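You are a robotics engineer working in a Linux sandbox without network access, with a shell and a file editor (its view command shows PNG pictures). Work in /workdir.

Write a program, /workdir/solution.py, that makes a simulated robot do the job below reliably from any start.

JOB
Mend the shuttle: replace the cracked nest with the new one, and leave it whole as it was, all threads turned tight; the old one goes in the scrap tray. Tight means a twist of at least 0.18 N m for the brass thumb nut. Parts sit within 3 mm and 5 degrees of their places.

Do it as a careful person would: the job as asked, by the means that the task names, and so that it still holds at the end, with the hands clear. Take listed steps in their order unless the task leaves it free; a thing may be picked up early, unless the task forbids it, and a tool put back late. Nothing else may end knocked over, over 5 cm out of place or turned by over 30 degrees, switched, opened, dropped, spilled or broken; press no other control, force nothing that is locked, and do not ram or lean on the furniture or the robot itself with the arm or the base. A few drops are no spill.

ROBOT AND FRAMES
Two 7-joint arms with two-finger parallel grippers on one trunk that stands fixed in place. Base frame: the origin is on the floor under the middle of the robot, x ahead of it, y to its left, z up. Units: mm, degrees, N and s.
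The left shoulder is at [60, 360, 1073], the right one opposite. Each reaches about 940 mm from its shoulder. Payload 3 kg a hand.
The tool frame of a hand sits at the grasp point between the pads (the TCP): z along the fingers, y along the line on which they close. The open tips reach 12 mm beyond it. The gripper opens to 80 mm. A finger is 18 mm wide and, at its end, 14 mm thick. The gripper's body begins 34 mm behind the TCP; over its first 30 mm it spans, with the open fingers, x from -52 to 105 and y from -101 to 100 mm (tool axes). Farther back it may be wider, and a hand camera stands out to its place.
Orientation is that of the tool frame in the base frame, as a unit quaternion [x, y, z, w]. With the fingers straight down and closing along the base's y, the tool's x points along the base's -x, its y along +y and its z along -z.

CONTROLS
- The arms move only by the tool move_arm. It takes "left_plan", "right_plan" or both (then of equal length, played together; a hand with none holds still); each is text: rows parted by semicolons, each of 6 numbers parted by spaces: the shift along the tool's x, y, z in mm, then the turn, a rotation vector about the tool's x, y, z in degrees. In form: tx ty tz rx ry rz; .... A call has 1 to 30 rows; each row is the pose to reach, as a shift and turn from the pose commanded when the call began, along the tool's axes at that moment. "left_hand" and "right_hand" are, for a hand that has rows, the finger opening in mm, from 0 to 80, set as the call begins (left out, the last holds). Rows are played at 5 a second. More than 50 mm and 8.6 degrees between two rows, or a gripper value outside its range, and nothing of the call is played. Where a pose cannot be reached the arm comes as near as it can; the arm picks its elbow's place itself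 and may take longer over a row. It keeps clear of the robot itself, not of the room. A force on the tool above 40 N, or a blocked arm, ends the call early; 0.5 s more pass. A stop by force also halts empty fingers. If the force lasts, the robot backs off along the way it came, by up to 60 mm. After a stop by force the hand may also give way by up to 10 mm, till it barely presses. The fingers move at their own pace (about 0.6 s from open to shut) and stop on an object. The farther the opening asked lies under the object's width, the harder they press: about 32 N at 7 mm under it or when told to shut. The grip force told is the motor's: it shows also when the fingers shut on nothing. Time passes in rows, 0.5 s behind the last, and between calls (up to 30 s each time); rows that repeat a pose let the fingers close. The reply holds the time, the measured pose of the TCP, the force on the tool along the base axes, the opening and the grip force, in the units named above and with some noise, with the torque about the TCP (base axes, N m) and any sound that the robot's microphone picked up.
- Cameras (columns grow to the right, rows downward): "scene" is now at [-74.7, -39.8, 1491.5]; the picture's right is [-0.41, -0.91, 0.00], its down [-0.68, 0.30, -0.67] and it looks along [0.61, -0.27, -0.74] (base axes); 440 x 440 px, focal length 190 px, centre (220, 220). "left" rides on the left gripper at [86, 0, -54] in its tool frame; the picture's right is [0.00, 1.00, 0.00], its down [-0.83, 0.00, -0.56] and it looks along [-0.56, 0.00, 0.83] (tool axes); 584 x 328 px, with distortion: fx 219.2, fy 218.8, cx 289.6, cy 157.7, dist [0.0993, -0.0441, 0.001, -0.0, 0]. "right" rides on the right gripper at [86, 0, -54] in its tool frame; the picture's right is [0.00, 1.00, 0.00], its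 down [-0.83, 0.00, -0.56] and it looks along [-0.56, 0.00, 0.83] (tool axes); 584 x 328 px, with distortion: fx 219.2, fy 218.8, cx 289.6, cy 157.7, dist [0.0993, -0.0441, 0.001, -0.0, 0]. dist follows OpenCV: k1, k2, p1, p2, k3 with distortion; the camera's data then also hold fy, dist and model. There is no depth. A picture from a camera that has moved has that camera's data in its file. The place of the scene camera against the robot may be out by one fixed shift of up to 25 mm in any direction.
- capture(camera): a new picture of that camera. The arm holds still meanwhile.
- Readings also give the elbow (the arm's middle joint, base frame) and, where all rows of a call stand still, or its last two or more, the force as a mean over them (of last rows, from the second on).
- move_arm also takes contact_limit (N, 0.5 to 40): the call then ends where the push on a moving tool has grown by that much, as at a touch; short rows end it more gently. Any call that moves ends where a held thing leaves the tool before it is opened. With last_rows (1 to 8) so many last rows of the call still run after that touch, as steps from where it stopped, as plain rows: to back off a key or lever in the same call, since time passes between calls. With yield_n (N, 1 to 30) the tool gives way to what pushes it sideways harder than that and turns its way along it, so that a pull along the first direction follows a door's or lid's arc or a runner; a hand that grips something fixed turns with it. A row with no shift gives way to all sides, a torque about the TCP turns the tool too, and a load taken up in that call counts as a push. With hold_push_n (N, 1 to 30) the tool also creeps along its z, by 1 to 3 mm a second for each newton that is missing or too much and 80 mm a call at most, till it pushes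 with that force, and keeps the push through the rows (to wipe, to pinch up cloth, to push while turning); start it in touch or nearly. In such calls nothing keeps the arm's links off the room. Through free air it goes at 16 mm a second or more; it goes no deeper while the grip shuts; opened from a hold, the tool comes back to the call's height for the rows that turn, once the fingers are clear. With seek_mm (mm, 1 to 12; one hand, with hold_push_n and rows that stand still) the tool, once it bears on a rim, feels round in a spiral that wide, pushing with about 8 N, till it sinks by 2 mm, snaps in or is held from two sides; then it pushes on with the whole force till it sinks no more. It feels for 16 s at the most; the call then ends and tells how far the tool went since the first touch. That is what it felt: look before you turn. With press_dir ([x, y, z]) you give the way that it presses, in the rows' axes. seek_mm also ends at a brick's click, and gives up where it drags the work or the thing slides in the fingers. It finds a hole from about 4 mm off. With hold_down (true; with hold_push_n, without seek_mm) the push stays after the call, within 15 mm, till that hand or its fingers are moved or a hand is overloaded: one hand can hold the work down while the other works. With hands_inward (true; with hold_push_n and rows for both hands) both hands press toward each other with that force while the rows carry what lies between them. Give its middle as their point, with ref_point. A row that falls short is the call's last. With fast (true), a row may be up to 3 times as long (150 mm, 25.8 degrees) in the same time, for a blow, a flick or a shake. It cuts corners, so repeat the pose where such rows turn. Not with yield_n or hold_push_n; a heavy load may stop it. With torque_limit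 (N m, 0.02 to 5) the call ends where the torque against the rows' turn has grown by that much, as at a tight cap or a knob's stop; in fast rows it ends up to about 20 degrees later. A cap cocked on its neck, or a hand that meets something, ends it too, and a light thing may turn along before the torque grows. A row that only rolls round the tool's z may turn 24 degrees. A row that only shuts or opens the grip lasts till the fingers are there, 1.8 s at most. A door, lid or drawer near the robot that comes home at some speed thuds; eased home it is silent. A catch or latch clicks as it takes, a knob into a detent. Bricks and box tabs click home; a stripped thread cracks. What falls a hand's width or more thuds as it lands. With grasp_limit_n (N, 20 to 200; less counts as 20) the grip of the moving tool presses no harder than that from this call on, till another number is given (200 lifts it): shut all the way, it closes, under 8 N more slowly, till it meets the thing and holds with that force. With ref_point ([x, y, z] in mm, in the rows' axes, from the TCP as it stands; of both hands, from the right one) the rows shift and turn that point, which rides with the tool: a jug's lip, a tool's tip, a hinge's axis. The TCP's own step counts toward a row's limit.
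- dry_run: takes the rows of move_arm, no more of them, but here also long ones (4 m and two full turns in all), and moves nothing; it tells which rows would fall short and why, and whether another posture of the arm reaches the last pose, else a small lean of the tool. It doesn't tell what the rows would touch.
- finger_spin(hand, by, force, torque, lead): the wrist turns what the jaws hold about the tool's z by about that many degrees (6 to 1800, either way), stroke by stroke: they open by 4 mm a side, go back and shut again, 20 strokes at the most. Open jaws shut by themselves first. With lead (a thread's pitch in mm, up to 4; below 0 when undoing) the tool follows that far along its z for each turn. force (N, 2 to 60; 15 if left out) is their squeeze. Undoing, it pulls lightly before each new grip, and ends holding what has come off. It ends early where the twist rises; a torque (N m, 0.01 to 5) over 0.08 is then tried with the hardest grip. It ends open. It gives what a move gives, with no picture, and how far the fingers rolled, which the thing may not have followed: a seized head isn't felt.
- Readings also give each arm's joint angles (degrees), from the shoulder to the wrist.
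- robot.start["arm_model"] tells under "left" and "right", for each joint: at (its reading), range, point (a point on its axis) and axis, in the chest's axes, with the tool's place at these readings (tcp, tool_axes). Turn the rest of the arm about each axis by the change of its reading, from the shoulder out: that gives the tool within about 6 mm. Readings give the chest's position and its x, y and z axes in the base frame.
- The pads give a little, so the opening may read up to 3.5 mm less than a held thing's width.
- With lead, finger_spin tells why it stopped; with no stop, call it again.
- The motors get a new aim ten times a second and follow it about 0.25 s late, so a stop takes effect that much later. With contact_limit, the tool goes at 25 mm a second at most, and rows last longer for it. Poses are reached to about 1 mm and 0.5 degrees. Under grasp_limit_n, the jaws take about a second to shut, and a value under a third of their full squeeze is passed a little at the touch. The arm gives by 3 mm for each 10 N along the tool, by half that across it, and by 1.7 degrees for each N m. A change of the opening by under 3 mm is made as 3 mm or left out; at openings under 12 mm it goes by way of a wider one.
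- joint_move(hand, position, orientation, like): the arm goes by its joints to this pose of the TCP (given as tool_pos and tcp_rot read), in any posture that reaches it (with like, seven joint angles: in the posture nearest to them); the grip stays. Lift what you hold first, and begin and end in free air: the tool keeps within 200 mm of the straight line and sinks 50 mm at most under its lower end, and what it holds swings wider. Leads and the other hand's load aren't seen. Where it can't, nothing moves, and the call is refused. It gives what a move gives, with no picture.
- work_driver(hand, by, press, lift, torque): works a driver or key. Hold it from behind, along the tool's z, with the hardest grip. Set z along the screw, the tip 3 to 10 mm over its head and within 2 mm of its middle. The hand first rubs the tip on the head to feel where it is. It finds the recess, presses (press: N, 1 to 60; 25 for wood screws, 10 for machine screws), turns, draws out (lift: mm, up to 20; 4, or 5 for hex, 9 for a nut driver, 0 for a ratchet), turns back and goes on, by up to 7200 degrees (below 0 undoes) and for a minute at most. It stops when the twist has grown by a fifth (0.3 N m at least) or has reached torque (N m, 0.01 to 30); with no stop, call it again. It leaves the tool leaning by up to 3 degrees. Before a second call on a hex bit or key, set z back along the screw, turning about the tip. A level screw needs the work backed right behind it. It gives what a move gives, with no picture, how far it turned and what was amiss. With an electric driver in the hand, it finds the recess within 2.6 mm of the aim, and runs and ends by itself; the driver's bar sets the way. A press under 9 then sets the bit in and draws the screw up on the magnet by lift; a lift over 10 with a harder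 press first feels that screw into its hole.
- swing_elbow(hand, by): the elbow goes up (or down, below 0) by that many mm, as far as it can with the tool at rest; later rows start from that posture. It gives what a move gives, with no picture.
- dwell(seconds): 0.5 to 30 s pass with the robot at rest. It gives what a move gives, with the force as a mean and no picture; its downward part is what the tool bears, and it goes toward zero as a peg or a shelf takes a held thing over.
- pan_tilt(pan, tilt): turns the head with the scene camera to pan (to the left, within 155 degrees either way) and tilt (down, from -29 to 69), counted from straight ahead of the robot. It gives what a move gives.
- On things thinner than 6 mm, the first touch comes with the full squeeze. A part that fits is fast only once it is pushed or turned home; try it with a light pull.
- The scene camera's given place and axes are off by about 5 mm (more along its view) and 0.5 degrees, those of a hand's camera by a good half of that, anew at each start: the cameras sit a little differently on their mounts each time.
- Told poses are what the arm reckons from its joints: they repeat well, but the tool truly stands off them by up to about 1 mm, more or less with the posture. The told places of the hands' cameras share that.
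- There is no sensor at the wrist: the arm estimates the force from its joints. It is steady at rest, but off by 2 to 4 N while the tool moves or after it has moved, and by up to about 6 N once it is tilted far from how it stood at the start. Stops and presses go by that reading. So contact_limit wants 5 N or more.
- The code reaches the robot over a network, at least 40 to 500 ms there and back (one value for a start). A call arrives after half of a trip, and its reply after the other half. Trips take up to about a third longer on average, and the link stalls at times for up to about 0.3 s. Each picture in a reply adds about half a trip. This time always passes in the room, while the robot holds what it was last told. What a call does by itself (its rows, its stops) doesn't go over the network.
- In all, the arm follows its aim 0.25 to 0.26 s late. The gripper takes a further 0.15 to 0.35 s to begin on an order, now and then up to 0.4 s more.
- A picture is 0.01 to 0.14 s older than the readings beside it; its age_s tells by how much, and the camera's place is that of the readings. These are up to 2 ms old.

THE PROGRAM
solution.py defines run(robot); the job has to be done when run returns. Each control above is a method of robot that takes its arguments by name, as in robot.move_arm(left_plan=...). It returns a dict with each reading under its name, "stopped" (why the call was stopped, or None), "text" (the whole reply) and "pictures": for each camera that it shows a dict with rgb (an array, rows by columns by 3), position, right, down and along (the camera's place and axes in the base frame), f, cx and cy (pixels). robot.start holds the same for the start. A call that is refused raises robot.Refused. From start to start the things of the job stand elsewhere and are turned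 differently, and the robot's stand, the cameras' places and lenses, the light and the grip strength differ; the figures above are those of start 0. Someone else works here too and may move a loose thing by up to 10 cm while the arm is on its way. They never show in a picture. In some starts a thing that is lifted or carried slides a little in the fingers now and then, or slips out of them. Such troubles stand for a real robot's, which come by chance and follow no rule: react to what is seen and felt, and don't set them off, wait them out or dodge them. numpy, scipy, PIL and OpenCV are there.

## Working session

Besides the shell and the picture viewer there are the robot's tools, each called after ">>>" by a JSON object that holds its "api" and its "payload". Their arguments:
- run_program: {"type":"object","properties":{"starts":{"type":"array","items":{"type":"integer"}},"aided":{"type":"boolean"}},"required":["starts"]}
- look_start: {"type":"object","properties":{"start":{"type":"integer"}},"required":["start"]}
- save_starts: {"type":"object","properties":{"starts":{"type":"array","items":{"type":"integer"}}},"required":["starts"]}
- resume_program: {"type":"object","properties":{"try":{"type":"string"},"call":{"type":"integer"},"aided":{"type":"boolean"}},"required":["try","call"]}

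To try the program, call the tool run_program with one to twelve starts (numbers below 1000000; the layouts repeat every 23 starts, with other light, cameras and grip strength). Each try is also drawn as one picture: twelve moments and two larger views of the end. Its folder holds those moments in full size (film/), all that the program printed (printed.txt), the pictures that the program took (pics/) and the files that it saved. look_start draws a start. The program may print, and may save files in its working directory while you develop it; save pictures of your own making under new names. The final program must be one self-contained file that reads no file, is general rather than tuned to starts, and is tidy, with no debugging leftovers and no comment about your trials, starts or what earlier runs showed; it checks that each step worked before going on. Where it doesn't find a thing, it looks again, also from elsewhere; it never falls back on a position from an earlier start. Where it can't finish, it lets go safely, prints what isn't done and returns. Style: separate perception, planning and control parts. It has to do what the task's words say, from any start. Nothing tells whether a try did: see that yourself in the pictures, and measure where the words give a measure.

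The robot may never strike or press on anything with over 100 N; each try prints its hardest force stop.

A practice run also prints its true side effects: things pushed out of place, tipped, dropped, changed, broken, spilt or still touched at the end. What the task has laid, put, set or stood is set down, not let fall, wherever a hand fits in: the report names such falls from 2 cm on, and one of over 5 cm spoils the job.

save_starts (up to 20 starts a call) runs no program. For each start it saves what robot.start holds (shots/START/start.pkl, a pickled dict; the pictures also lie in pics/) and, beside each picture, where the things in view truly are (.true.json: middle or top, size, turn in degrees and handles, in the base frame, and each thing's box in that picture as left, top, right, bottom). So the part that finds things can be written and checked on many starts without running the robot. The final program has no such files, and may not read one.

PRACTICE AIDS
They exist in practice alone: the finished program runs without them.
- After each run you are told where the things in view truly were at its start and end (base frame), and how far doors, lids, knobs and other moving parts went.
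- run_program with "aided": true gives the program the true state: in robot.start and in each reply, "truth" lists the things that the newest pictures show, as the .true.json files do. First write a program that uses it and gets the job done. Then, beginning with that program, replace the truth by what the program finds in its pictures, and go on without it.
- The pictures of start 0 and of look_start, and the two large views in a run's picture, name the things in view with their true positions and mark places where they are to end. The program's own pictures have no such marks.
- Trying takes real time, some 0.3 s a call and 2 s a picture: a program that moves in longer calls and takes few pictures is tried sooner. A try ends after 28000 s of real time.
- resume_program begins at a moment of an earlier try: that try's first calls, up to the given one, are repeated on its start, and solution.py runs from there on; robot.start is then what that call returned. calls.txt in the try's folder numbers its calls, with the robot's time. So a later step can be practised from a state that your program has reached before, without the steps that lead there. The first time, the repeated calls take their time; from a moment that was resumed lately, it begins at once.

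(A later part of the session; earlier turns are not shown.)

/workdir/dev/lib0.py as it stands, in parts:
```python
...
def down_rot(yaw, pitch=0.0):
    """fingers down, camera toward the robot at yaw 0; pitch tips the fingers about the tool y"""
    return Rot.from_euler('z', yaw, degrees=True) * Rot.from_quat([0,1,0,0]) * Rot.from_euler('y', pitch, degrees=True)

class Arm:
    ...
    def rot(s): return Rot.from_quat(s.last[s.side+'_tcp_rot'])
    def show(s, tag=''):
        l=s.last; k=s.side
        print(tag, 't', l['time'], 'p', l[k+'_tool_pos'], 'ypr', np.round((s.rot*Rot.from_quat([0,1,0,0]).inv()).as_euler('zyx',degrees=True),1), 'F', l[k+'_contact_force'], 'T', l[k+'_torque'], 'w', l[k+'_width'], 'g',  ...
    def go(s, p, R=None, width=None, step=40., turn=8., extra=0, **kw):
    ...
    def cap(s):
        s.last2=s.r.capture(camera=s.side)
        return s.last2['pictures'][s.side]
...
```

>>> {"api": "run_program", "payload": {"starts": [0], "aided": true}}

```text
start 0: the program ran to its end; ended at 33 s after 29 calls; force stops 0; side effects: none; picture: runs/003_start0/film.png
truly, at the start (base frame, mm): new nest middle [642.0, -404.0, 732.0], turned 47.0 degrees; brass thumb nut middle [770.0, -207.0, 765.0], turned -90.0 degrees; brass thumb nut middle [770.0, -283.0, 765.0], turned -90.0 degrees; cracked nest middle [770.0, -245.0, 744.0], turned -90.0 degrees; scrap tray top [716.0, 1.0, 724.0], turned -91.0 degrees; white plug middle [605.0, 142.0, 726.0], turned 180.0 degrees; white plug middle [651.0, 142.0, 726.0], turned -180.0 degrees; scrap tray middle [716.0, 1.0, 740.0], turned -91.0 degrees; white test lead middle [628.0, 259.0, 722.0]; power lever middle [772.0, 257.0, 811.0], turned to -22.0 degrees (shut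 -22.0, open 22.0); green test lead middle [791.0, 106.0, 722.0]
truly, at the end (base frame, mm): new nest middle [642.0, -404.0, 732.0], turned 47.0 degrees; brass thumb nut middle [770.0, -207.0, 765.0], turned -90.0 degrees; brass thumb nut middle [770.0, -283.0, 765.0], turned -90.0 degrees; cracked nest middle [770.0, -245.0, 744.0], turned -90.0 degrees; scrap tray top [716.0, 1.0, 724.0], turned -91.0 degrees; scrap tray middle [716.0, 1.0, 740.0], turned -91.0 degrees; white plug middle [651.0, 142.0, 726.0], turned -180.0 degrees; green test lead middle [791.0, 106.0, 722.0]; white plug middle [605.0, 142.0, 726.0], turned 180.0 degrees; power lever middle [772.0, 257.0, 811.0], turned to -22.0 degrees (shut -22.0, open 22.0); green plug middle [908.0, 83.0, 726.0], turned -90.0 degrees; green plug middle [908.0, 129.0, 726.0], turned -90.0 degrees; white test lead middle [628.0, 259.0, 722.0]; leaflet middle [1034.0, -202.0, 853.0], turned -72.0 degrees
truly, parts that move: power lever turns from -22 (shut) to 22 (open) degrees: -22 at the start, -22 to -22 on the way, -22 at the end
'right_torque', 'right_width', 'right_grasp_force', 'right_joint angles', 'right_elbow', "right joints allow a turn about the tool's z of", 'chest position', 'chest axes', 'head pan, tilt', 'truth', 'pictures']) dict_keys([])
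taken
look t 4.5 p [876.4, -250.8, 991.3] ypr [  0.1 -24.8  -0.2] F [-0.2, 0.5, 1.4] T [-0.06, 0.0, 0.04] w 80.1 g 0.1 j [2.7, 44.0, 7.5, 73.3, -13.3, 38.8, 15.5] stop None
look t 6.7 p [925.4, -185.7, 991.1] ypr [  0.1 -25.3   0.2] F [-1.1, -0.3, 1.1] T [0.07, -0.27, 0.03] w 80.1 g 0.0 j [10.6, 70.1, 6.1, 26.5, -12.0, 58.9, 15.4] stop None
look t 8.2 p [928.6, -330.2, 989.9] ypr [  0.1 -25.2   0.5] F [0.4, 1.3, 1.1] T [-0.06, 0.03, -0.06] w 80.1 g 0.0 j [-0.6, 57.2, 5.2, 50.2, -6.0, 47.5, 4.3] stop None
look t 9.8 p [900.9, -250.8, 903.6] ypr [ -0.3 -14.9  -0.5] F [0.1, 1.0, -0.5] T [-0.09, -0.02, 0.0] w 80.1 g 0.1 j [6.1, 64.7, 3.8, 45.2, -7.0, 55.6, 10.8] stop None
look t 12.3 p [732.6, -243.9, 877.3] ypr [ 0.   0.2 -0.1] F [-1.2, -0.2, 1.0] T [0.14, -0.21, 0.12] w 80.1 g 0.1 j [4.6, 36.5, 6.0, 95.4, -4.8, 48.6, 12.6] stop None
look t 14.1 p [765.8, -245.0, 830.0] ypr [ 0.  -0.2  0.2] F [-0.8, 1.0, 0.1] T [0.02, -0.23, 0.12] w 80.1 g 0.1 j [4.9, 46.4, 5.4, 85.7, -5.1, 47.8, 12.0] stop None
look t 16.7 p [786.8, -245.5, 847.4] ypr [-0.  18.9  0.2] F [-1.4, 0.8, -0.6] T [-0.03, -0.22, -0.02] w 80.1 g 0.2 j [6.7, 72.8, 4.4, 31.7, -1.2, 94.2, 8.8] stop None
look t 19.0 p [757.7, -267.2, 861.7] ypr [60.1 -0.2 -0.4] F [-1.3, 0.3, -0.6] T [0.09, -0.14, 0.12] w 80.1 g 0.1 j [-3.2, 42.1, 13.2, 89.3, -12.2, 49.8, -45.5] stop None
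look t 22.9 p [756.4, -222.4, 861.0] ypr [-60.3  -0.2   0.3] F [-0.9, 0.4, 0.4] T [-0.02, -0.18, 0.13] w 80.1 g 0.1 j [17.7, 42.7, -8.1, 87.5, 7.5, 50.1, 67.3] stop None
look t 25.4 p [633.1, -404.8, 827.6] ypr [ 0.5  0.1 -0.2] F [-2.2, 0.9, 0.4] T [0.06, -0.23, 0.07] w 80.1 g 0.1 j [-4.8, 26.7, 0.4, 121.7, -0.6, 31.8, -4.3] stop None
look t 27.4 p [635.6, -397.3, 826.7] ypr [-43.4   0.1   0.1] F [0.4, 0.7, 0.1] T [-0.07, 0.03, -0.01] w 80.1 g 0.1 j [4.0, 27.3, -7.4, 121.2, 6.7, 31.9, 35.0] stop None
look t 29.2 p [667.3, -425.0, 820.5] ypr [-46.5  21.3  20.8] F [-1.5, 0.0, -0.5] T [0.2, -0.1, 0.14] w 80.1 g 0.2 j [-9.5, 44.4, -1.2, 88.5, 16.5, 73.5, 23.6] stop stopped in row 4 (right hand): the arm was blocked; the commanded pose is now the measured one
look t 33.4 p [677.0, -0.5, 926.8] ypr [-0.2 10.  -0.2] F [0.6, 1.9, -0.3] T [-0.09, 0.05, 0.13] w 80.1 g 0.0 j [22.8, 44.3, 9.1, 72.8, -1.6, 72.1, 30.6] stop None
```

```bash
cd /workdir; ls runs/003_start0 runs/003_start0/pics; head -c 3500 runs/003_start0/printed.txt; cat runs/003_start0/calls.txt | cut -c1-200 | head -40
```

```text
runs/003_start0:
calls.txt
film
film.png
pics
printed.txt
solution.py

runs/003_start0/pics:
000_left.json
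000_left.png
000_right.json
000_right.png
000_scene.json
000_scene.png
002_right.json
002_right.png
004_right.json
004_right.png
007_right.json
007_right.png
009_right.json
009_right.png
011_right.json
011_right.png
014_right.json
014_right.png
016_right.json
016_right.png
018_right.json
018_right.png
021_right.json
021_right.png
023_right.json
023_right.png
026_right.json
026_right.png
028_right.json
028_right.png
030_right.json
030_right.png
034_right.json
034_right.png
['Refused', '__class__', '__delattr__', '__dict__', '__dir__', '__doc__', '__eq__', '__firstlineno__', '__format__', '__ge__', '__getattr__', '__getattribute__', '__getstate__', '__gt__', '__hash__', '__init__', '__init_subclass__', '__le__', '__lt__', '__module__', '__ne__', '__new__', '__reduce__', '__reduce_ex__', '__repr__', '__setattr__', '__sizeof__', '__static_attributes__', '__str__', '__subclasshook__', '__weakref__', '_answer', '_n', 'start']
time: 2.1
left_tool_pos: [483.4, 44.7, 984.0]
left_tcp_rot: [0.0, 1.0, 0.0, 0.0]
left_contact_force: [0.4, -1.4, 0.3]
left_torque: [0.16, 0.06, 0.14]
left_width: 80.1
left_grasp_force: 0.0
left_joint angles: [28.9, 2.8, 7.8, 128.8, -0.5, 48.4, 37.1]
left_elbow: [139.9, 302.9, 1385.1]
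right_tool_pos: [600.3, -244.3, 949.7]
right_tcp_rot: [-0.001, 1.0, -0.001, -0.001]
right_contact_force: [0.8, -0.3, -0.1]
right_torque: [0.11, 0.03, 0.15]
right_width: 80.1
right_grasp_force: 0.1
right_joint angles: [-1.8, 10.0, 14.1, 125.3, -3.5, 45.1, 14.4]
right_elbow: [194.0, -343.9, 1370.0]
right joints allow a turn about the tool's z of: [100.0, -230.0]
chest position: [0.3, 0.3, 1073.0]
chest axes: [[1.0, 0.0002, -0.0002], [-0.0002, 1.0, 0.0], [0.0002, 0.0, 1.0]]
head pan, tilt: [-24.0, 48.1]
dict_keys(['stopped', 'text', 'time', 'left_tool_pos', 'left_tcp_rot', 'left_contact_force', 'left_torque', 'left_width', 'left_grasp_force', 'left_joint angles', 'left_elbow', 'right_tool_pos', 'right_tcp_rot', 'right_contact_force', 'right_torque', 'right_width', 'right_grasp_force', 'right_joint angles', 'right_elbow', "right joints allow a turn about the tool's z of", 'chest position', 'chest axes', 'head pan, tilt', 'truth', 'pictures']) dict_keys([])
taken
look t 4.5 p [876.4, -250.8, 991.3] ypr [  0.1 -24.8  -0.2] F [-0.2, 0.5, 1.4] T [-0.06, 0.0, 0.04] w 80.1 g 0.1 j [2.7, 44.0, 7.5, 73.3, -13.3, 38.8, 15.5] stop None
look t 6.7 p [925.4, -185.7, 991.1] ypr [  0.1 -25.3   0.2] F [-1.1, -0.3, 1.1] T [0.07, -0.27, 0.03] w 80.1 g 0.0 j [10.6, 70.1, 6.1, 26.5, -12.0, 58.9, 15.4] stop None
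look t 8.2 p [928.6, -330.2, 989.9] ypr [  0.1 -25.2   0.5] F [0.4, 1.3, 1.1] T [-0.06, 0.03, -0.06] w 80.1 g 0.0 j [-0.6, 57.2, 5.2, 50.2, -6.0, 47.5, 4.3] stop None
look t 9.8 p [900.9, -250.8, 903.6] ypr [ -0.3 -14.9  -0.5] F [0.1, 1.0, -0.5] T [-0.09, -0.02, 0.0] w 80.1 g 0.1 j [6.1, 64.7, 3.8, 45.2, -7.0, 55.6, 10.8] stop None
look t 12.3 p [732.6, -243.9, 877.3] ypr [ 0.   0.2 -0.1] F [-1.2, -0.2, 1.0] T [0.14, -0.21, 0.12] w 80.1 g 0.1 j [4.6, 36.5, 6.0, 95.4, -4.8, 48.6, 12.6] stop None
look t 14.1 p [765.8, -245.0, 830.0] ypr [ 0.  -0.2  0.2] F [-0.8, 1.0, 0.1] T [0.02, -0.23, 0.12] w 80.1 g 0.1 j [4.9, 46.4, 5.4, 85.7, -5.1, 47.8, 12.0] stop None
look t 16.7 p [786.8, -245.5, 847.4] ypr [-0.  18.9  0.2] F [-1.4, 0.8, -0.6] T [-0.03, -0.22, -0.02] w 80.1 g 0.2 j [6.7, 72.8, 4.4, 31.7, -1.2, 94.2, 8.8] stop None
look t 19.0 p [757.7, -267.2, 861.7] ypr [60.1 -0.2 -0.4] F [-1.3, 0.3, -0.6] T [0.09, -0.14, 0.12] w 80.1 g 0.1 j [-3.2, 42.1, 13.2, 89.3, -12.2, 49.8, -45.5] stop None
look t 22.9 p [756.4, -222.4, 861.0] ypr [-60.3  -0.2   0.3] F [-0.9, 0.4, 0.4] T [-0.02, -0.18, 0.13] w 80.1 g 0.1 j [17.7, 42.7, -8.1, 87.5, 7.5, 50.1, 67.3] stop None
look t 25.4 p [633.1, -404.8, 827.6] ypr [ 0.5  0.1 -0.2] F [-2.2, 0.9, 0.4] T [0.06, -0.23, 0.07] w 80.1 g 0.1 j [-4.8, 26.7, 0.4, 121.7, -0.6, 31.8, -4.3] stop None
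look t 27.4 p [635.6, -397.3, 826.7] ypr [-43.4   0.1   0.1] F [0.4, 0.7, 0.1] T [-0.07, 0.03, -0.01] w 80.1 1 2.1 s move_arm
2 2.2 s capture
3 4.5 s move_arm
4 4.6 s capture
5 6.7 s move_arm
6 6.8 s capture
7 8.2 s move_arm
8 8.3 s capture
9 9.8 s move_arm
10 9.9 s capture
11 12.3 s move_arm
12 12.3 s capture
13 14.1 s move_arm
14 14.4 s capture
15 16.7 s move_arm
16 16.8 s capture
17 19.0 s move_arm
18 19.1 s capture
19 22.9 s move_arm
20 22.9 s capture
21 25.4 s move_arm
22 25.5 s capture
23 27.4 s move_arm
24 27.5 s capture
25 29.2 s move_arm
26 29.3 s capture
27 31.4 s move_arm
28 33.4 s move_arm
29 33.4 s capture
```

View /workdir/runs/003_start0/film.png

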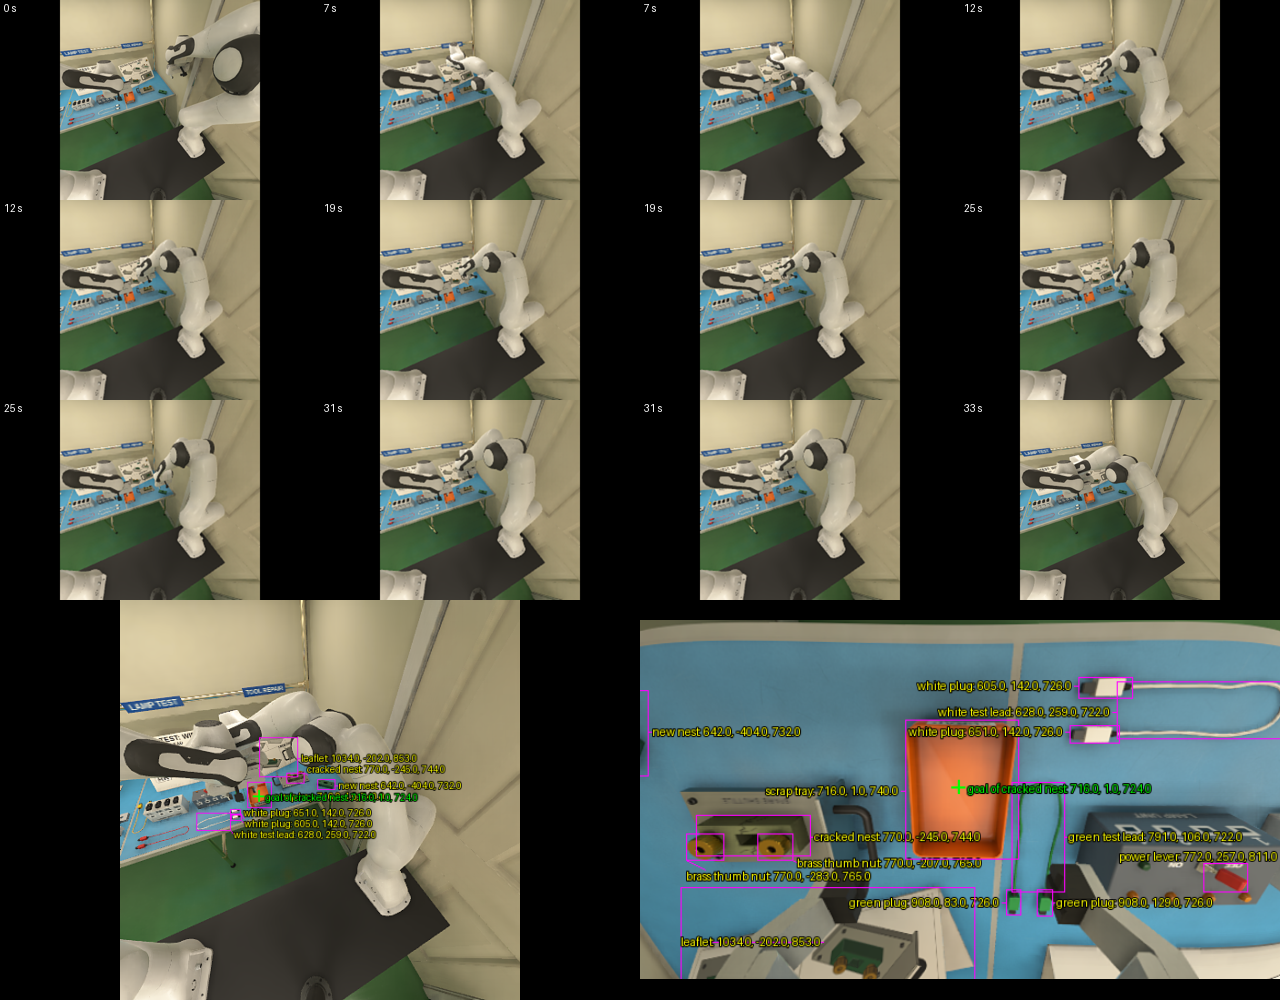

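```bash
cd /workdir; cat > dev/mont.py <<'E'
import cv2,numpy as np,sys
def mont(files,out,cols=2,scale=1.5,rot=True,crop=None):
    ims=[]
    for f in files:
        im=cv2.imread(f) if isinstance(f,str) else f
        if crop: im=im[crop[1]:crop[3],crop[0]:crop[2]]
        if rot: im=im[::-1,::-1]
        im=cv2.resize(np.ascontiguousarray(im),None,fx=scale,fy=scale,interpolation=cv2.INTER_CUBIC)
        if isinstance(f,str): cv2.putText(im,'/'.join(f.split('/')[-3::2]),(3,14),0,0.45,(255,255,255),1)
        ims.append(im)
    H=max(i.shape[0] for i in ims);W=max(i.shape[1] for i in ims)
    ims=[cv2.copyMakeBorder(i,0,H-i.shape[0],0,W-i.shape[1],0) for i in ims]
    while len(ims)%cols: ims.append(np.zeros_like(ims[0]))
    cv2.imwrite(out,np.vstack([np.hstack(ims[i:i+cols]) for i in range(0,len(ims),cols)]))
E
python3 -c "
import sys; sys.path.insert(0,'dev')
from mont import mont
P='runs/003_start0/pics/%03d_right.png'
mont([P%i for i in (4,7,9,11)],'tmp/a.png',scale=1.6)
mont([P%i for i in (14,16,18,21,23,26)],'tmp/b.png',scale=1.6)
"
```

```text
(no output)
```

View /workdir/tmp/a.png

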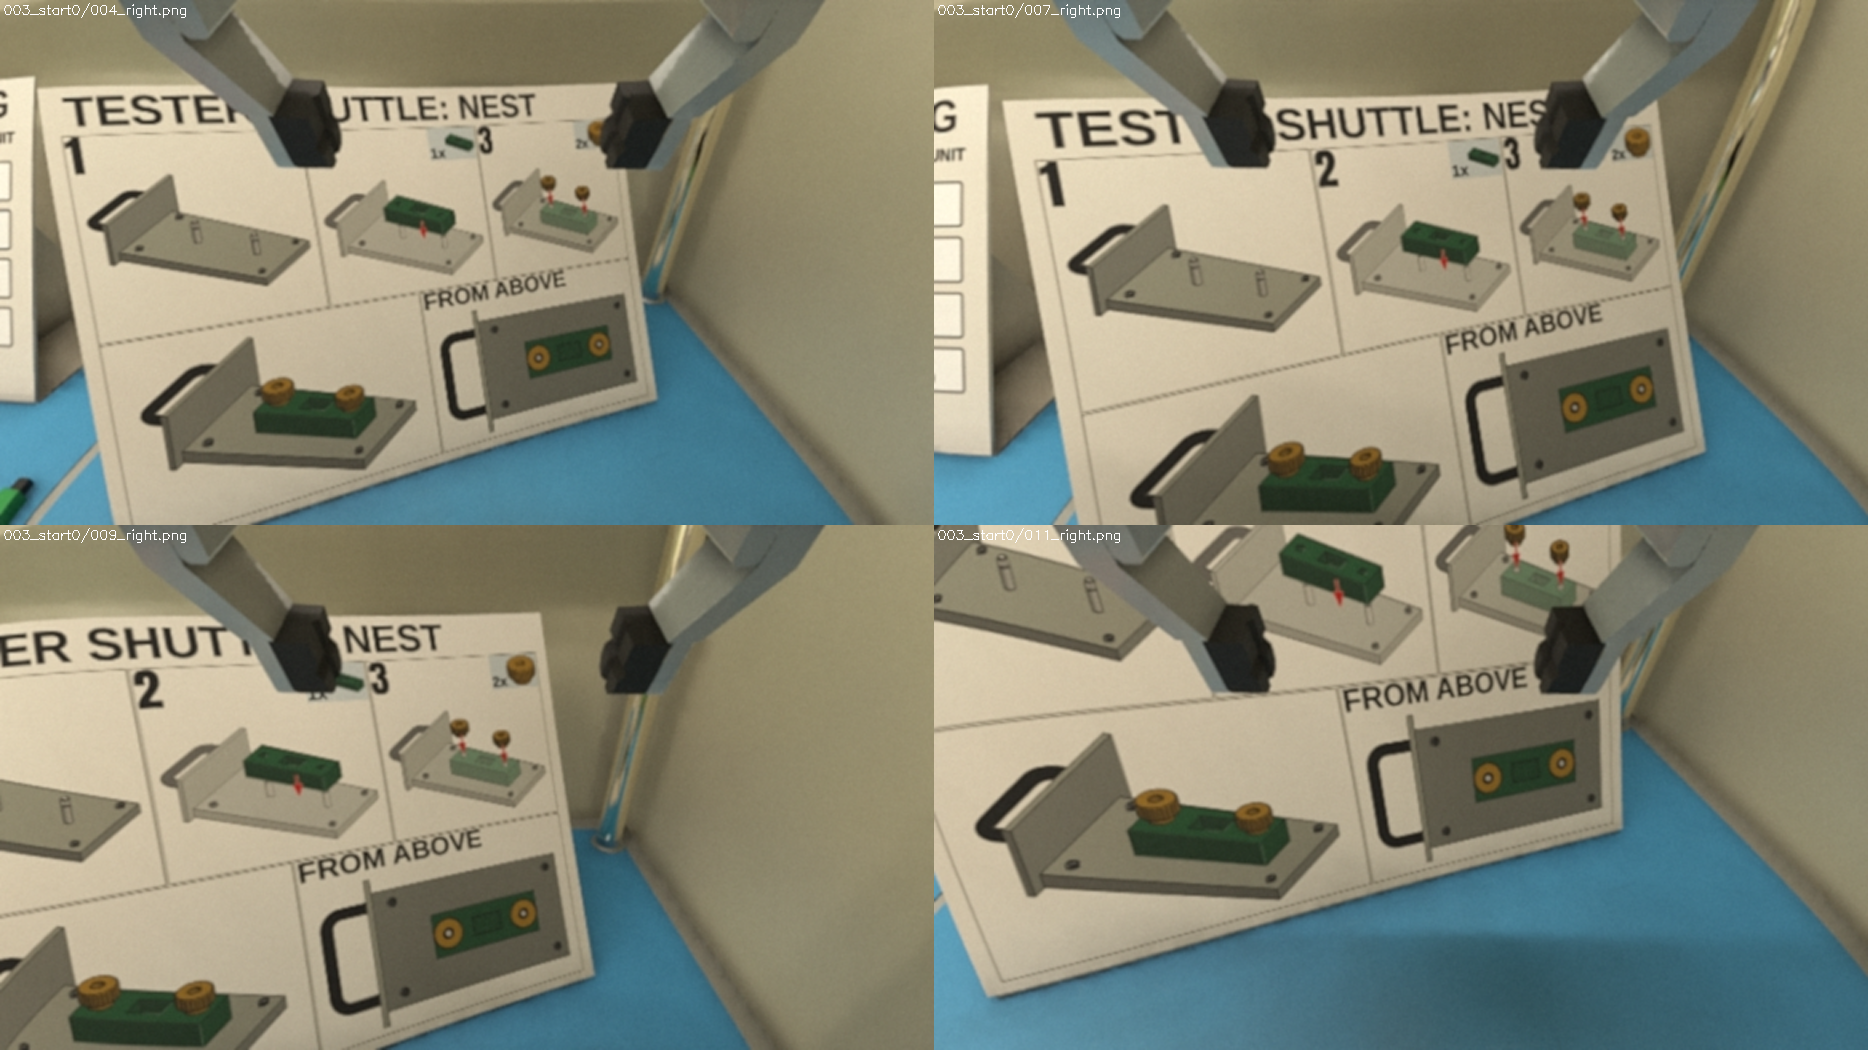

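View /workdir/tmp/b.png

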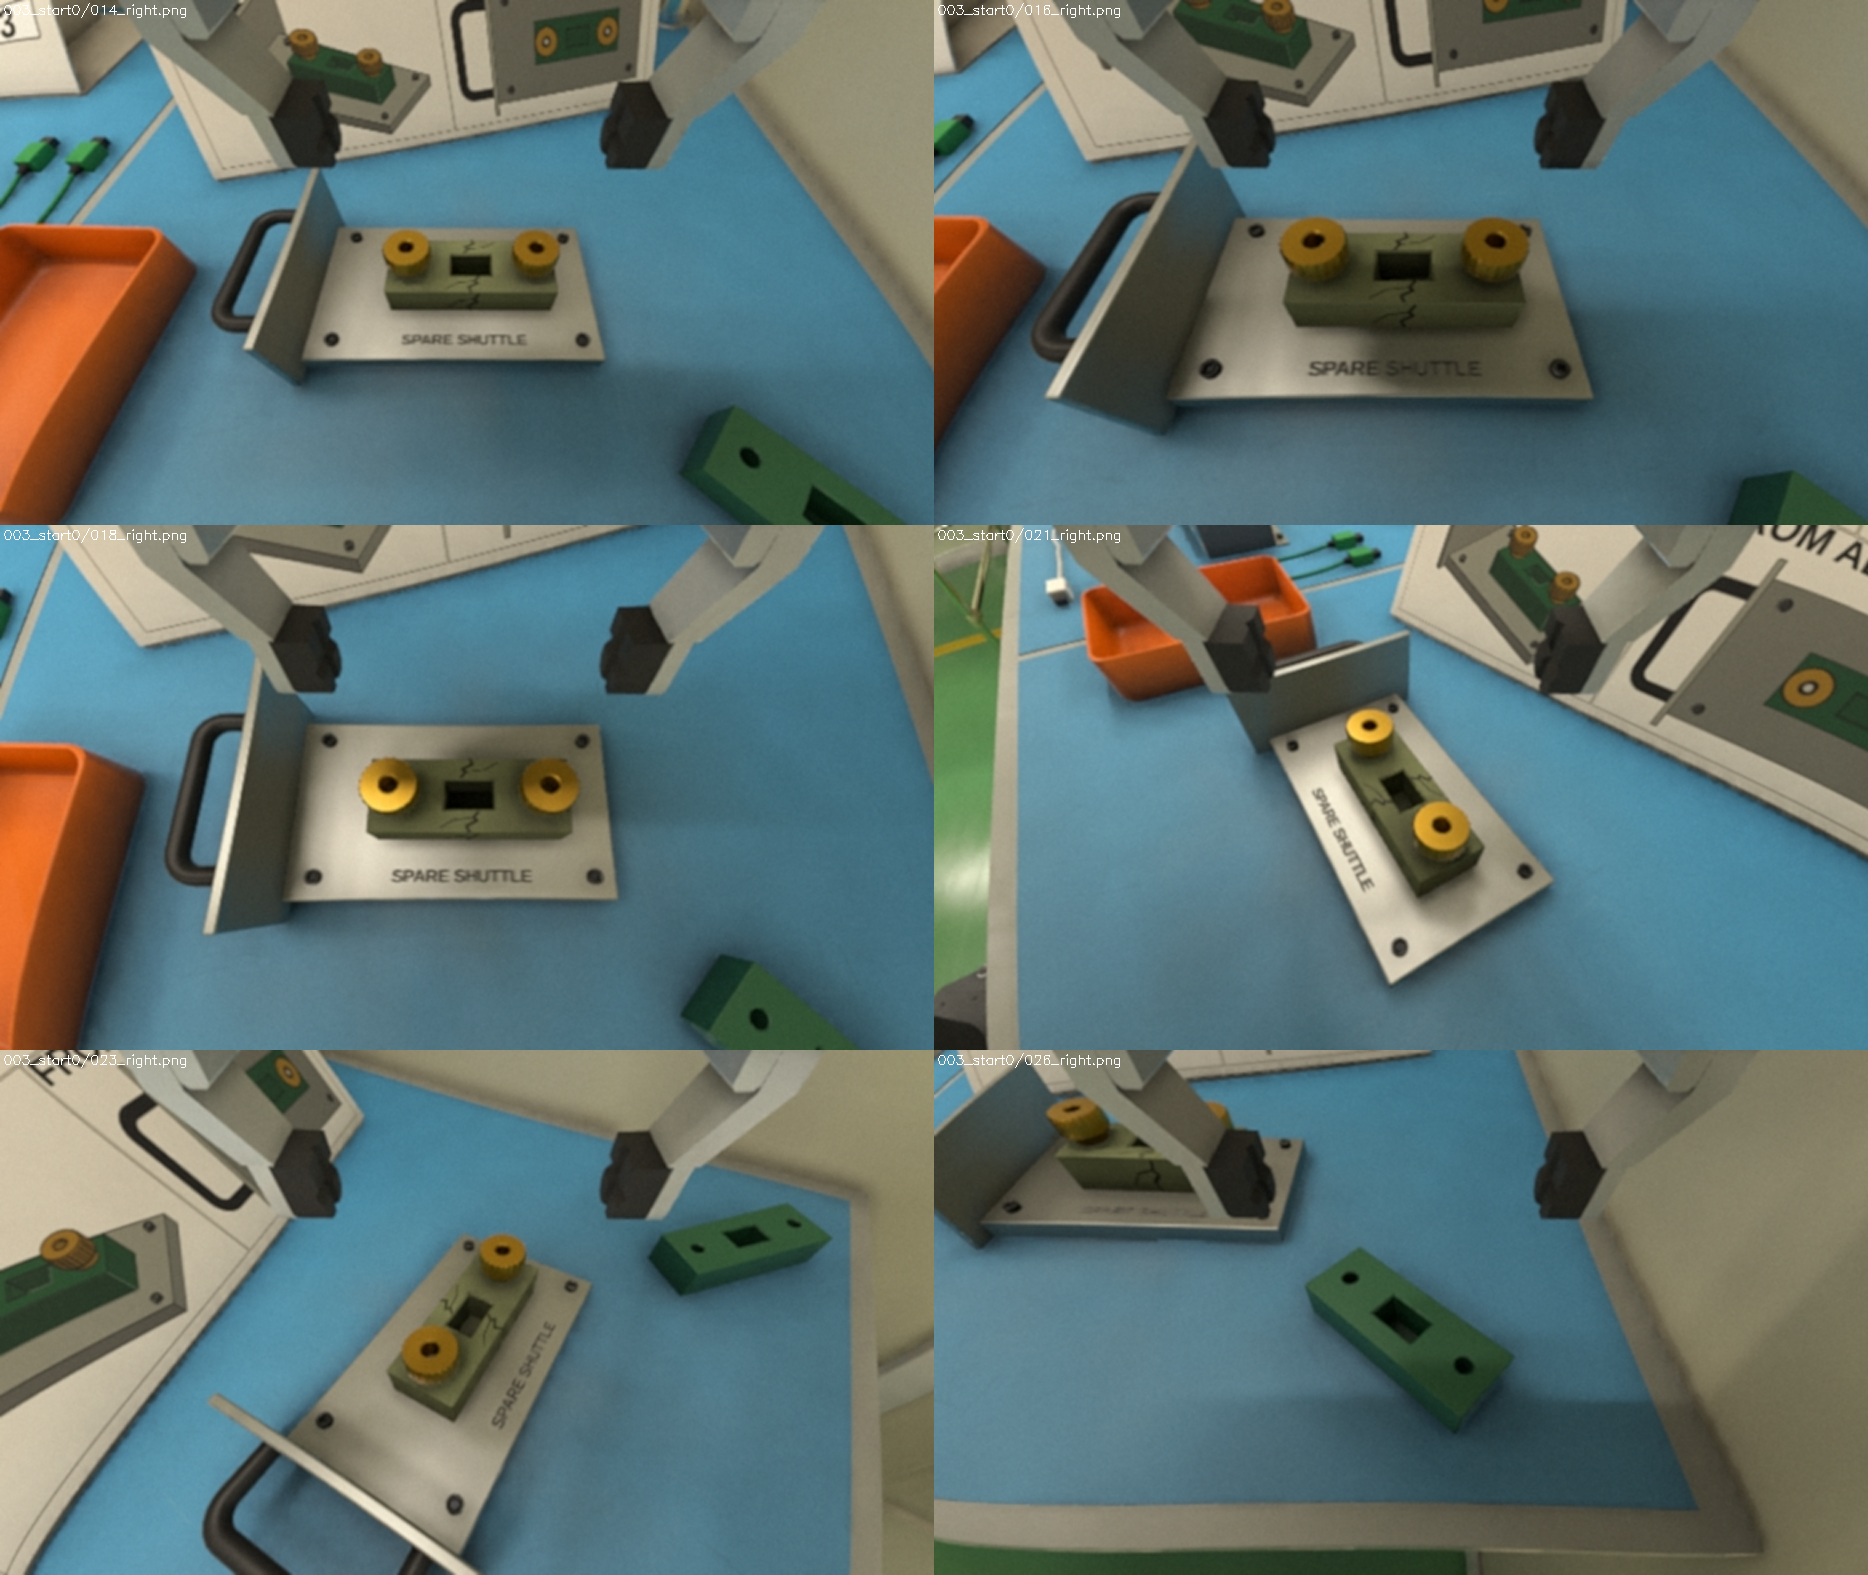

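```bash
cd /workdir; cat > dev/cam.py <<'E'
import cv2,json,numpy as np
def load(path):
    p=json.load(open(path.replace('.png','.json')))
    for k in ('position','right','down','along'): p[k]=np.array(p[k],float)
    p['rgb']=cv2.imread(path)[:,:,::-1].copy()
    return p
def K(p): return np.array([[p['f'],0,p['cx']],[0,p.get('fy',p['f']),p['cy']],[0,0,1.]])
def rays(p,uv):
    uv=np.array(uv,float).reshape(-1,1,2)
    n=cv2.undistortPointsIter(uv,K(p),np.array(p.get('dist',[0]*5),float),None,None,(3,50,1e-9)).reshape(-1,2)
    d=n[:,:1]*p['right']+n[:,1:]*p['down']+p['along']
    return d/np.linalg.norm(d,axis=1,keepdims=True)
def onz(p,uv,z):
    d=rays(p,uv); return p['position']+d*((z-p['position'][2])/d[:,2:])
def proj(p,X):
    X=np.array(X,float).reshape(-1,3)-p['position']
    c=np.c_[X@p['right'],X@p['down'],X@p['along']]
    return cv2.projectPoints(c,np.zeros(3),np.zeros(3),K(p),np.array(p.get('dist',[0]*5),float))[0].reshape(-1,2)
def tri(obs):
    A=np.zeros((3,3));b=np.zeros(3);L=[]
    for p,uv in obs:
        d=rays(p,uv)[0];M=np.eye(3)-np.outer(d,d);A+=M;b+=M@p['position'];L.append((M,p['position']))
    X=np.linalg.solve(A,b)
    return X,[np.linalg.norm(M@(X-c)) for M,c in L]
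E
python3 - <<'E'
import sys; sys.path.insert(0,'dev')
from cam import *
np.set_printoptions(precision=1,suppress=True)
P='runs/003_start0/pics/%03d_right.png'
ids=(14,16,18,21,23,26)
pic={i:load(P%i) for i in ids+(4,7,9,11)}
def m(x,y,ids=ids):
    c=int(x//934);r=int(y//525)
    return pic[ids[r*2+c]],(583-((x-c*934+.5)/1.6-.5),327-((y-r*525+.5)/1.6-.5))
print('wall top near',tri([m(247,348),m(1052,397),m(209,932)]))
print('wall top far',tri([m(317,170),m(1408,633),m(213,1400)]))
print('plate near right',tri([m(604,359),m(1592,397),m(617,898),m(1392,983),m(591,1283)]))
print('plate far right',tri([m(575,229),m(599,726),m(1552,880)]))
print('plate near left',tri([m(303,359),m(1171,399),m(286,900),m(1270,737)]))
print('nut L',tri([m(406,247),m(1313,241),m(387,784),m(1369,726),m(430,1350)]))
print('nut R',tri([m(536,247),m(1495,241),m(550,784),m(1441,825),m(502,1251)]))
print('handle',tri([m(218,318),m(1038,340),m(172,860)]))
print('mat corner',onz(*m(1697,1508),720), 'table corner',onz(*m(1765,1550),720), onz(*m(1530,1070),720),onz(*m(1545,1070),720))
print('card bottom',onz(*m(218,180),720),onz(*m(362,1118),720))
i2=(4,7,9,11)
print('card top right',tri([m(1657,100,i2),m(541,613,i2)]))
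print('card top left',tri([m(38,88,i2),m(1003,100,i2)]))
E
python3 -c "
import sys; sys.path.insert(0,'dev')
from mont import mont
P='runs/003_start0/pics/%03d_right.png'
mont([P%i for i in (16,)],'tmp/a.png',scale=7,crop=(190,110,390,210),cols=1)
mont([P%i for i in (26,28,30)],'tmp/b.png',scale=2,cols=1)
"
```

```text
wall top near (array([ 708.7, -143.5,  775.7]), [np.float64(0.3218601824323594), np.float64(0.2792117811648778), np.float64(0.26031641979931797)])
wall top far (array([ 831.6, -144.4,  774.9]), [np.float64(0.47640839102537375), np.float64(0.1647744655317607), np.float64(0.3894370023417657)])
plate near right (array([ 719.9, -322. ,  731.7]), [np.float64(0.6061780696894601), np.float64(0.45502739459118574), np.float64(0.15428259921749343), np.float64(0.12719777431513438), np.float64(0.1149715846191827)])
plate far right (array([ 818.1, -321.8,  732.4]), [np.float64(0.1633033529096019), np.float64(0.2534169218417333), np.float64(0.13828522233339338)])
plate near left (array([ 719.1, -150.2,  734.8]), [np.float64(1.1599776587980635), np.float64(1.1080015153467657), np.float64(0.6032836185073749), np.float64(1.340770394346188)])
nut L (array([ 769.4, -207.7,  773.2]), [np.float64(0.1337214062369461), np.float64(0.4004958030195456), np.float64(0.5548874723103527), np.float64(0.36873494189590406), np.float64(0.21156557852894223)])
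nut R (array([ 769.4, -281.5,  773.1]), [np.float64(0.36092868962645375), np.float64(0.17181547455443344), np.float64(0.28045350259296925), np.float64(0.2587291300207009), np.float64(0.31603716271834686)])
handle (array([ 738.3, -102.2,  748.7]), [np.float64(1.4459996396086436), np.float64(1.0666846178803067), np.float64(0.6334471205950508)])
mat corner [[ 567.6 -521.2  720. ]] table corner [[ 553.6 -540.5  720. ]] [[ 960.1 -528.3  720. ]] [[ 959.5 -543.   720. ]]
card bottom [[880.5 -32.6 720. ]] [[1005.8 -429.5  720. ]]
card top right (array([1140.4, -385. ,  977. ]), [np.float64(5.200896335508589), np.float64(5.200896335508827)])
card top left (array([1011.9,   -0.2,  985.4]), [np.float64(0.40749604158055314), np.float64(0.4074960415802924)])
```

View /workdir/tmp/a.png

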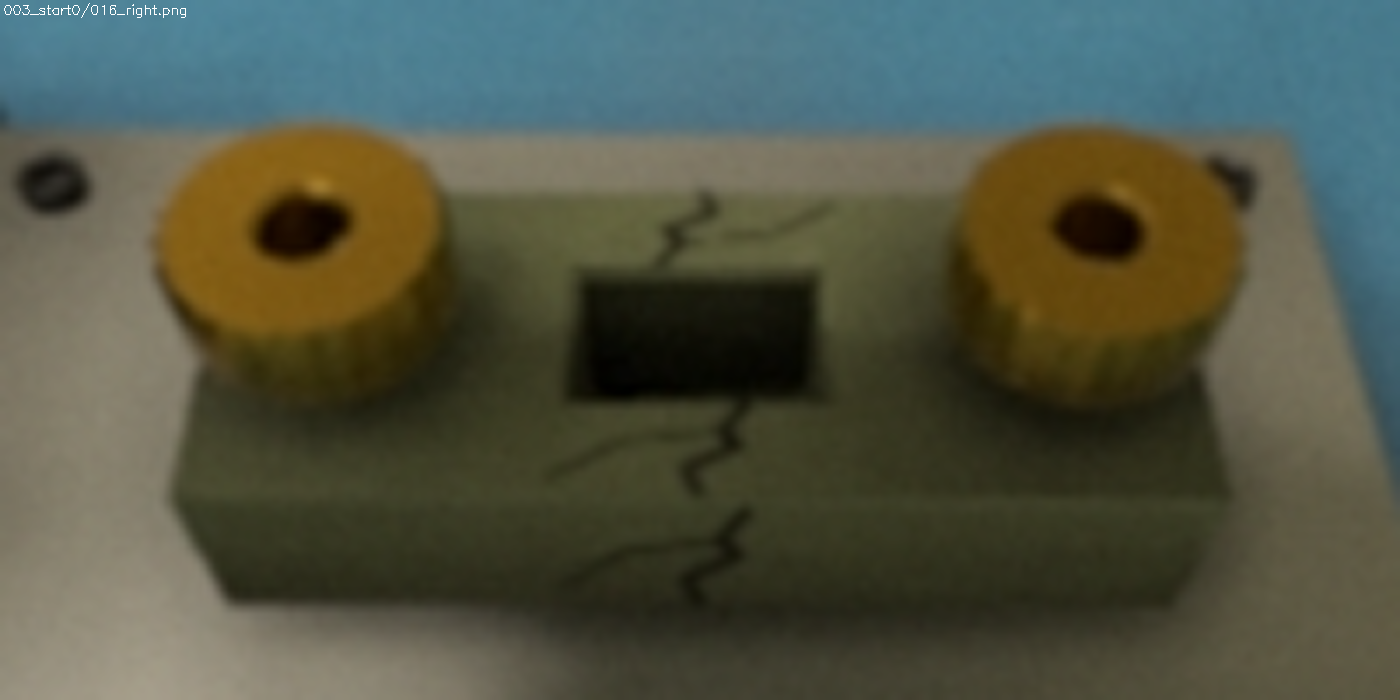

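```bash
cd /workdir; cat > dev/ov.py <<'E'
import sys; sys.path.insert(0,'dev')
from cam import *
def circle(c,r,n=40): 
    t=np.linspace(0,2*np.pi,n); return np.array(c)+np.c_[r*np.cos(t),r*np.sin(t),0*t]
def rect(c,a,b,yaw,n=10):
    u=np.array([np.cos(np.radians(yaw)),np.sin(np.radians(yaw)),0]);v=np.array([-u[1],u[0],0])
    C=[np.array(c)+u*a/2*i+v*b/2*j for i,j in((1,1),(1,-1),(-1,-1),(-1,1),(1,1))]
    return np.vstack([np.linspace(C[i],C[i+1],n) for i in range(4)])
def overlay(p,curves,center=None,half=(110,70),S=5,col=(255,0,255)):
    im=cv2.resize(p['rgb'][:,:,::-1],None,fx=S,fy=S,interpolation=cv2.INTER_CUBIC)
    for c in curves:
        q=(proj(p,c)+.5)*S-.5
        for a in q:
            if np.all(np.abs(a)<1e4): cv2.circle(im,(int(round(a[0])),int(round(a[1]))),1,col,-1)
    if center is None: return im
    u,v=(proj(p,center)[0]*S).astype(int)
    im=cv2.copyMakeBorder(im,2000,2000,2000,2000,0)
    return im[v+2000-half[1]*S:v+2000+half[1]*S,u+2000-half[0]*S:u+2000+half[0]*S]
E
python3 - <<'E'
import sys; sys.path.insert(0,'dev')
from ov import *; from mont import mont
P='runs/003_start0/pics/%03d_right.png'
cur=[circle([770,-207,774],14),circle([770,-283,774],14),circle([770,-207,774],4),circle([770,-283,774],4),rect([770,-245,756],104,40,90),rect([770,-245,732],104,40,90),rect([642,-404,744],104,40,47)]
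ims=[overlay(load(P%i),cur,[770,-245,750],(100,70),4) for i in (16,18,21,23)]+[overlay(load(P%i),cur,[642,-404,740],(100,70),4) for i in (26,28)]
mont(ims,'tmp/a.png',scale=1)
E
```

```text
(no output)
```

View /workdir/tmp/a.png

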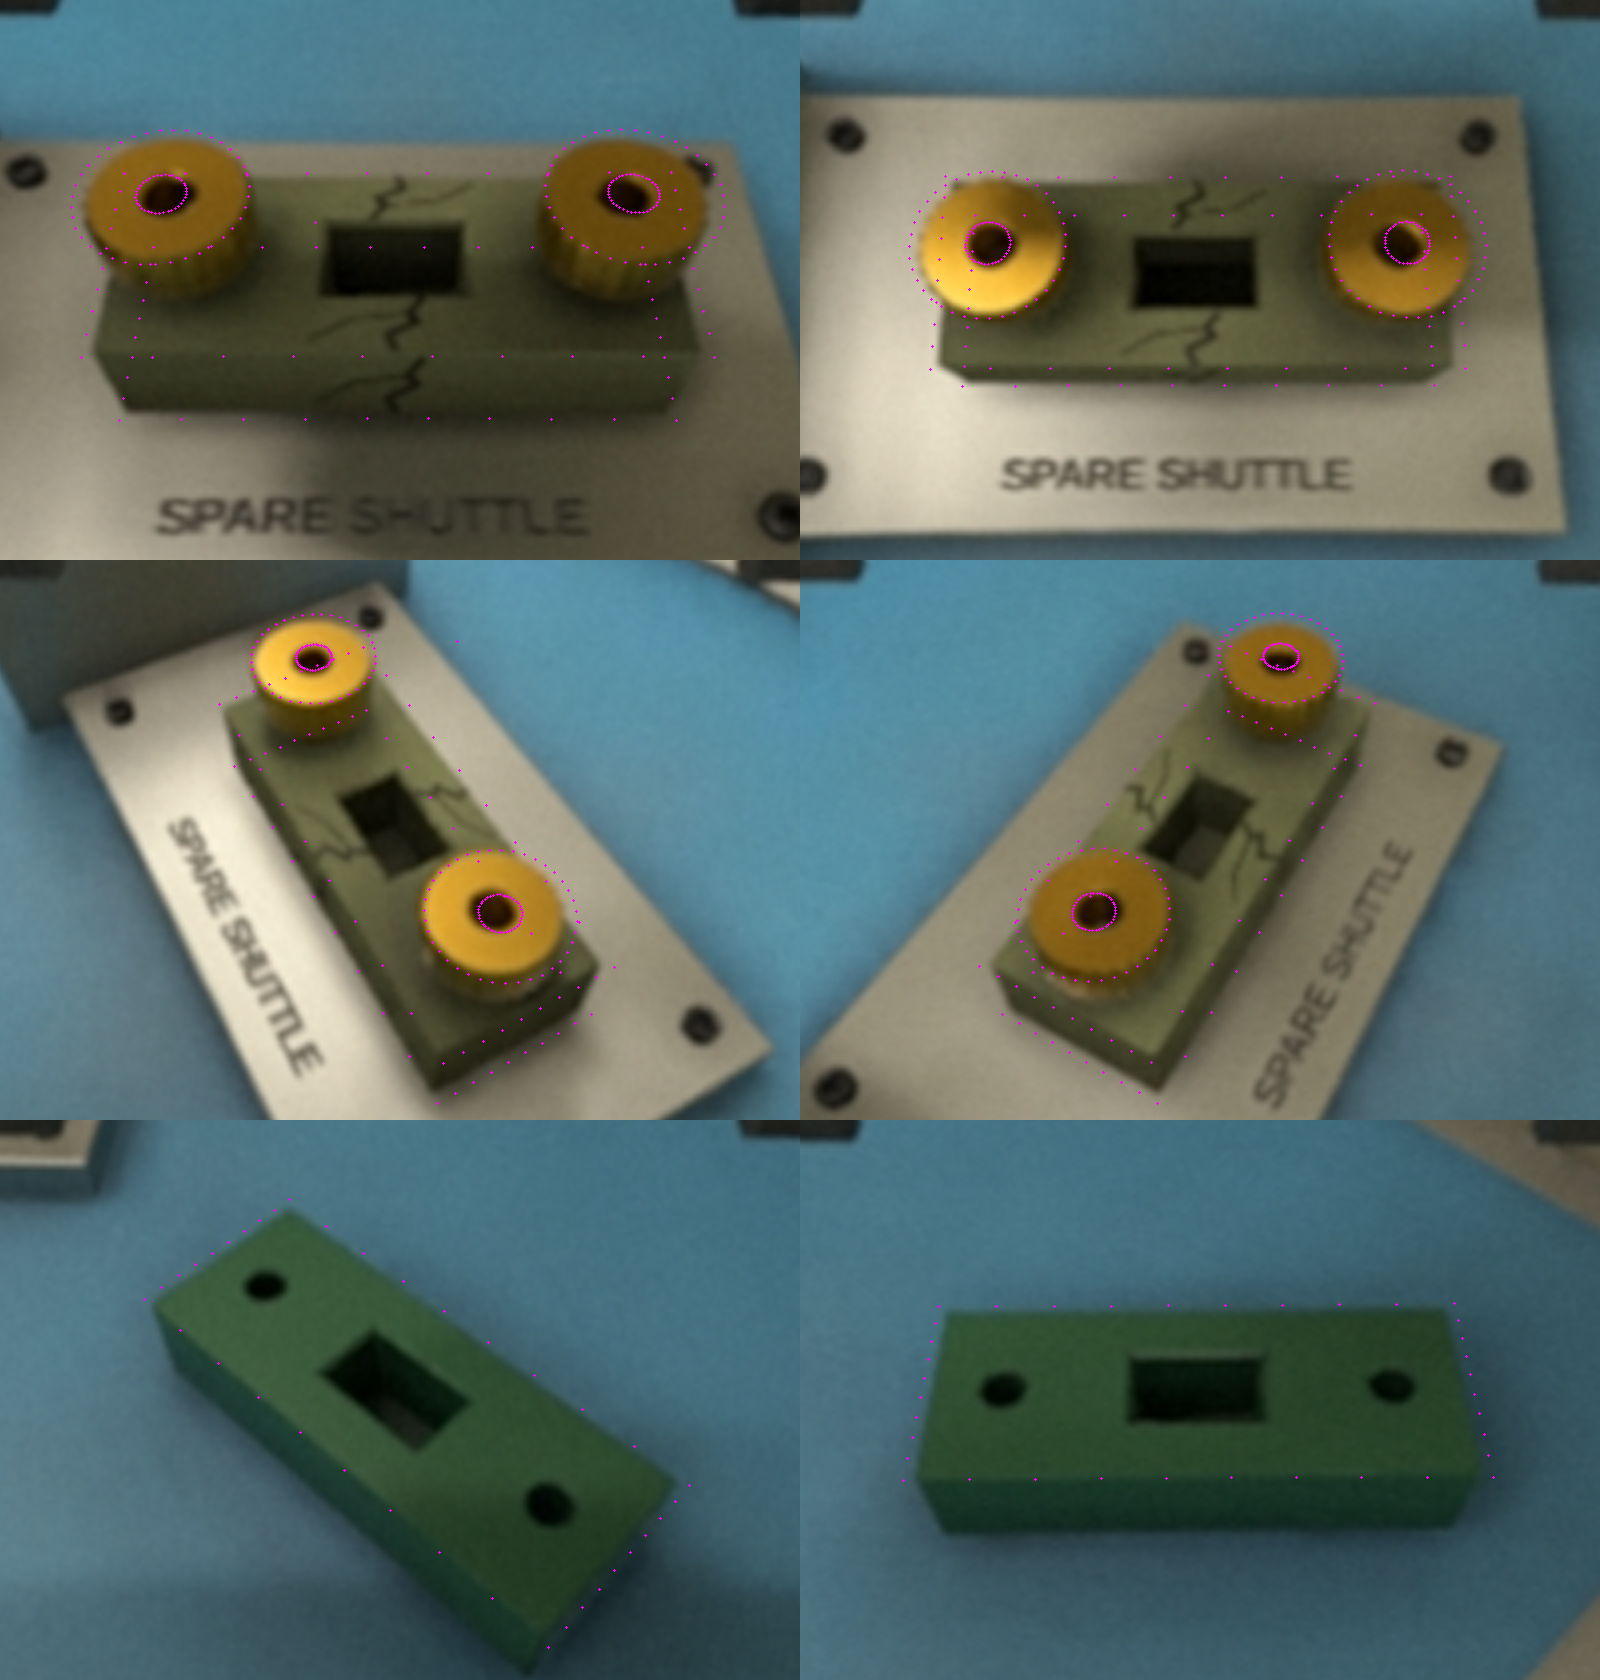

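```bash
cd /workdir; cat >> dev/lib0.py <<'E'

def truth(rep, key):
    t=rep.get('truth')
    if t is None: return None
    th=t['things'] if isinstance(t,dict) else t
    return [(x['name'],x.get('centre'),x.get('yaw'),x.get('tilt')) for x in th if key in x['name'] and 'centre' in x]
def extra(rep):
    skip=('left_','right_','chest','head pan','time','right joints','left joints')
    return ' | '.join(l for l in rep['text'].split('\n') if not l.startswith(skip))
E
cat dev/lib0.py > solution.py; cat >> solution.py <<'E'

def run(robot):
    a=Arm(robot,'right'); l=Arm(robot,'left')
    l.go([480,300,1050])
    a.last=l.last
    for p,y in (([900,-343,736],0),([900,-343,736],52),([900,-343,736],-38),([920,-343,800],0),([878,-218,736],40),([845,-47,800],0),([813,0,800],0),([960,-300,740],0)):
        R=down_rot(y); d=a.rot.inv().apply(np.array(p)-a.pos); rv=(a.rot.inv()*R).as_rotvec(degrees=True)
        r=robot.dry_run(right_plan=' '.join('%.2f'%v for v in np.r_[d,rv])); print(p,y,r['text'], [k for k in r])
    a.go([770,-283,830],down_rot(0),width=46); a.show(); a.cap()
    a.go([770,-283,790],down_rot(0)); a.show(); a.cap()
    a.go([770,-283,770],down_rot(0),contact_limit=8); a.show(); a.cap()
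    a.go(a.pos,width=20,extra=5); a.show('grip'); a.cap(); print(a.last2['truth'])
    for k in range(8):
        r=robot.finger_spin(hand='right',by=-360,force=30,torque=0.6,lead=-1.25); a.last=r; a.show('spin'); print(extra(r), list(r.keys())[-8:])
        a.cap(); print(truth(a.last2,'nut'))
        if 'off' in extra(r): break
E
```

```text
(no output)
```

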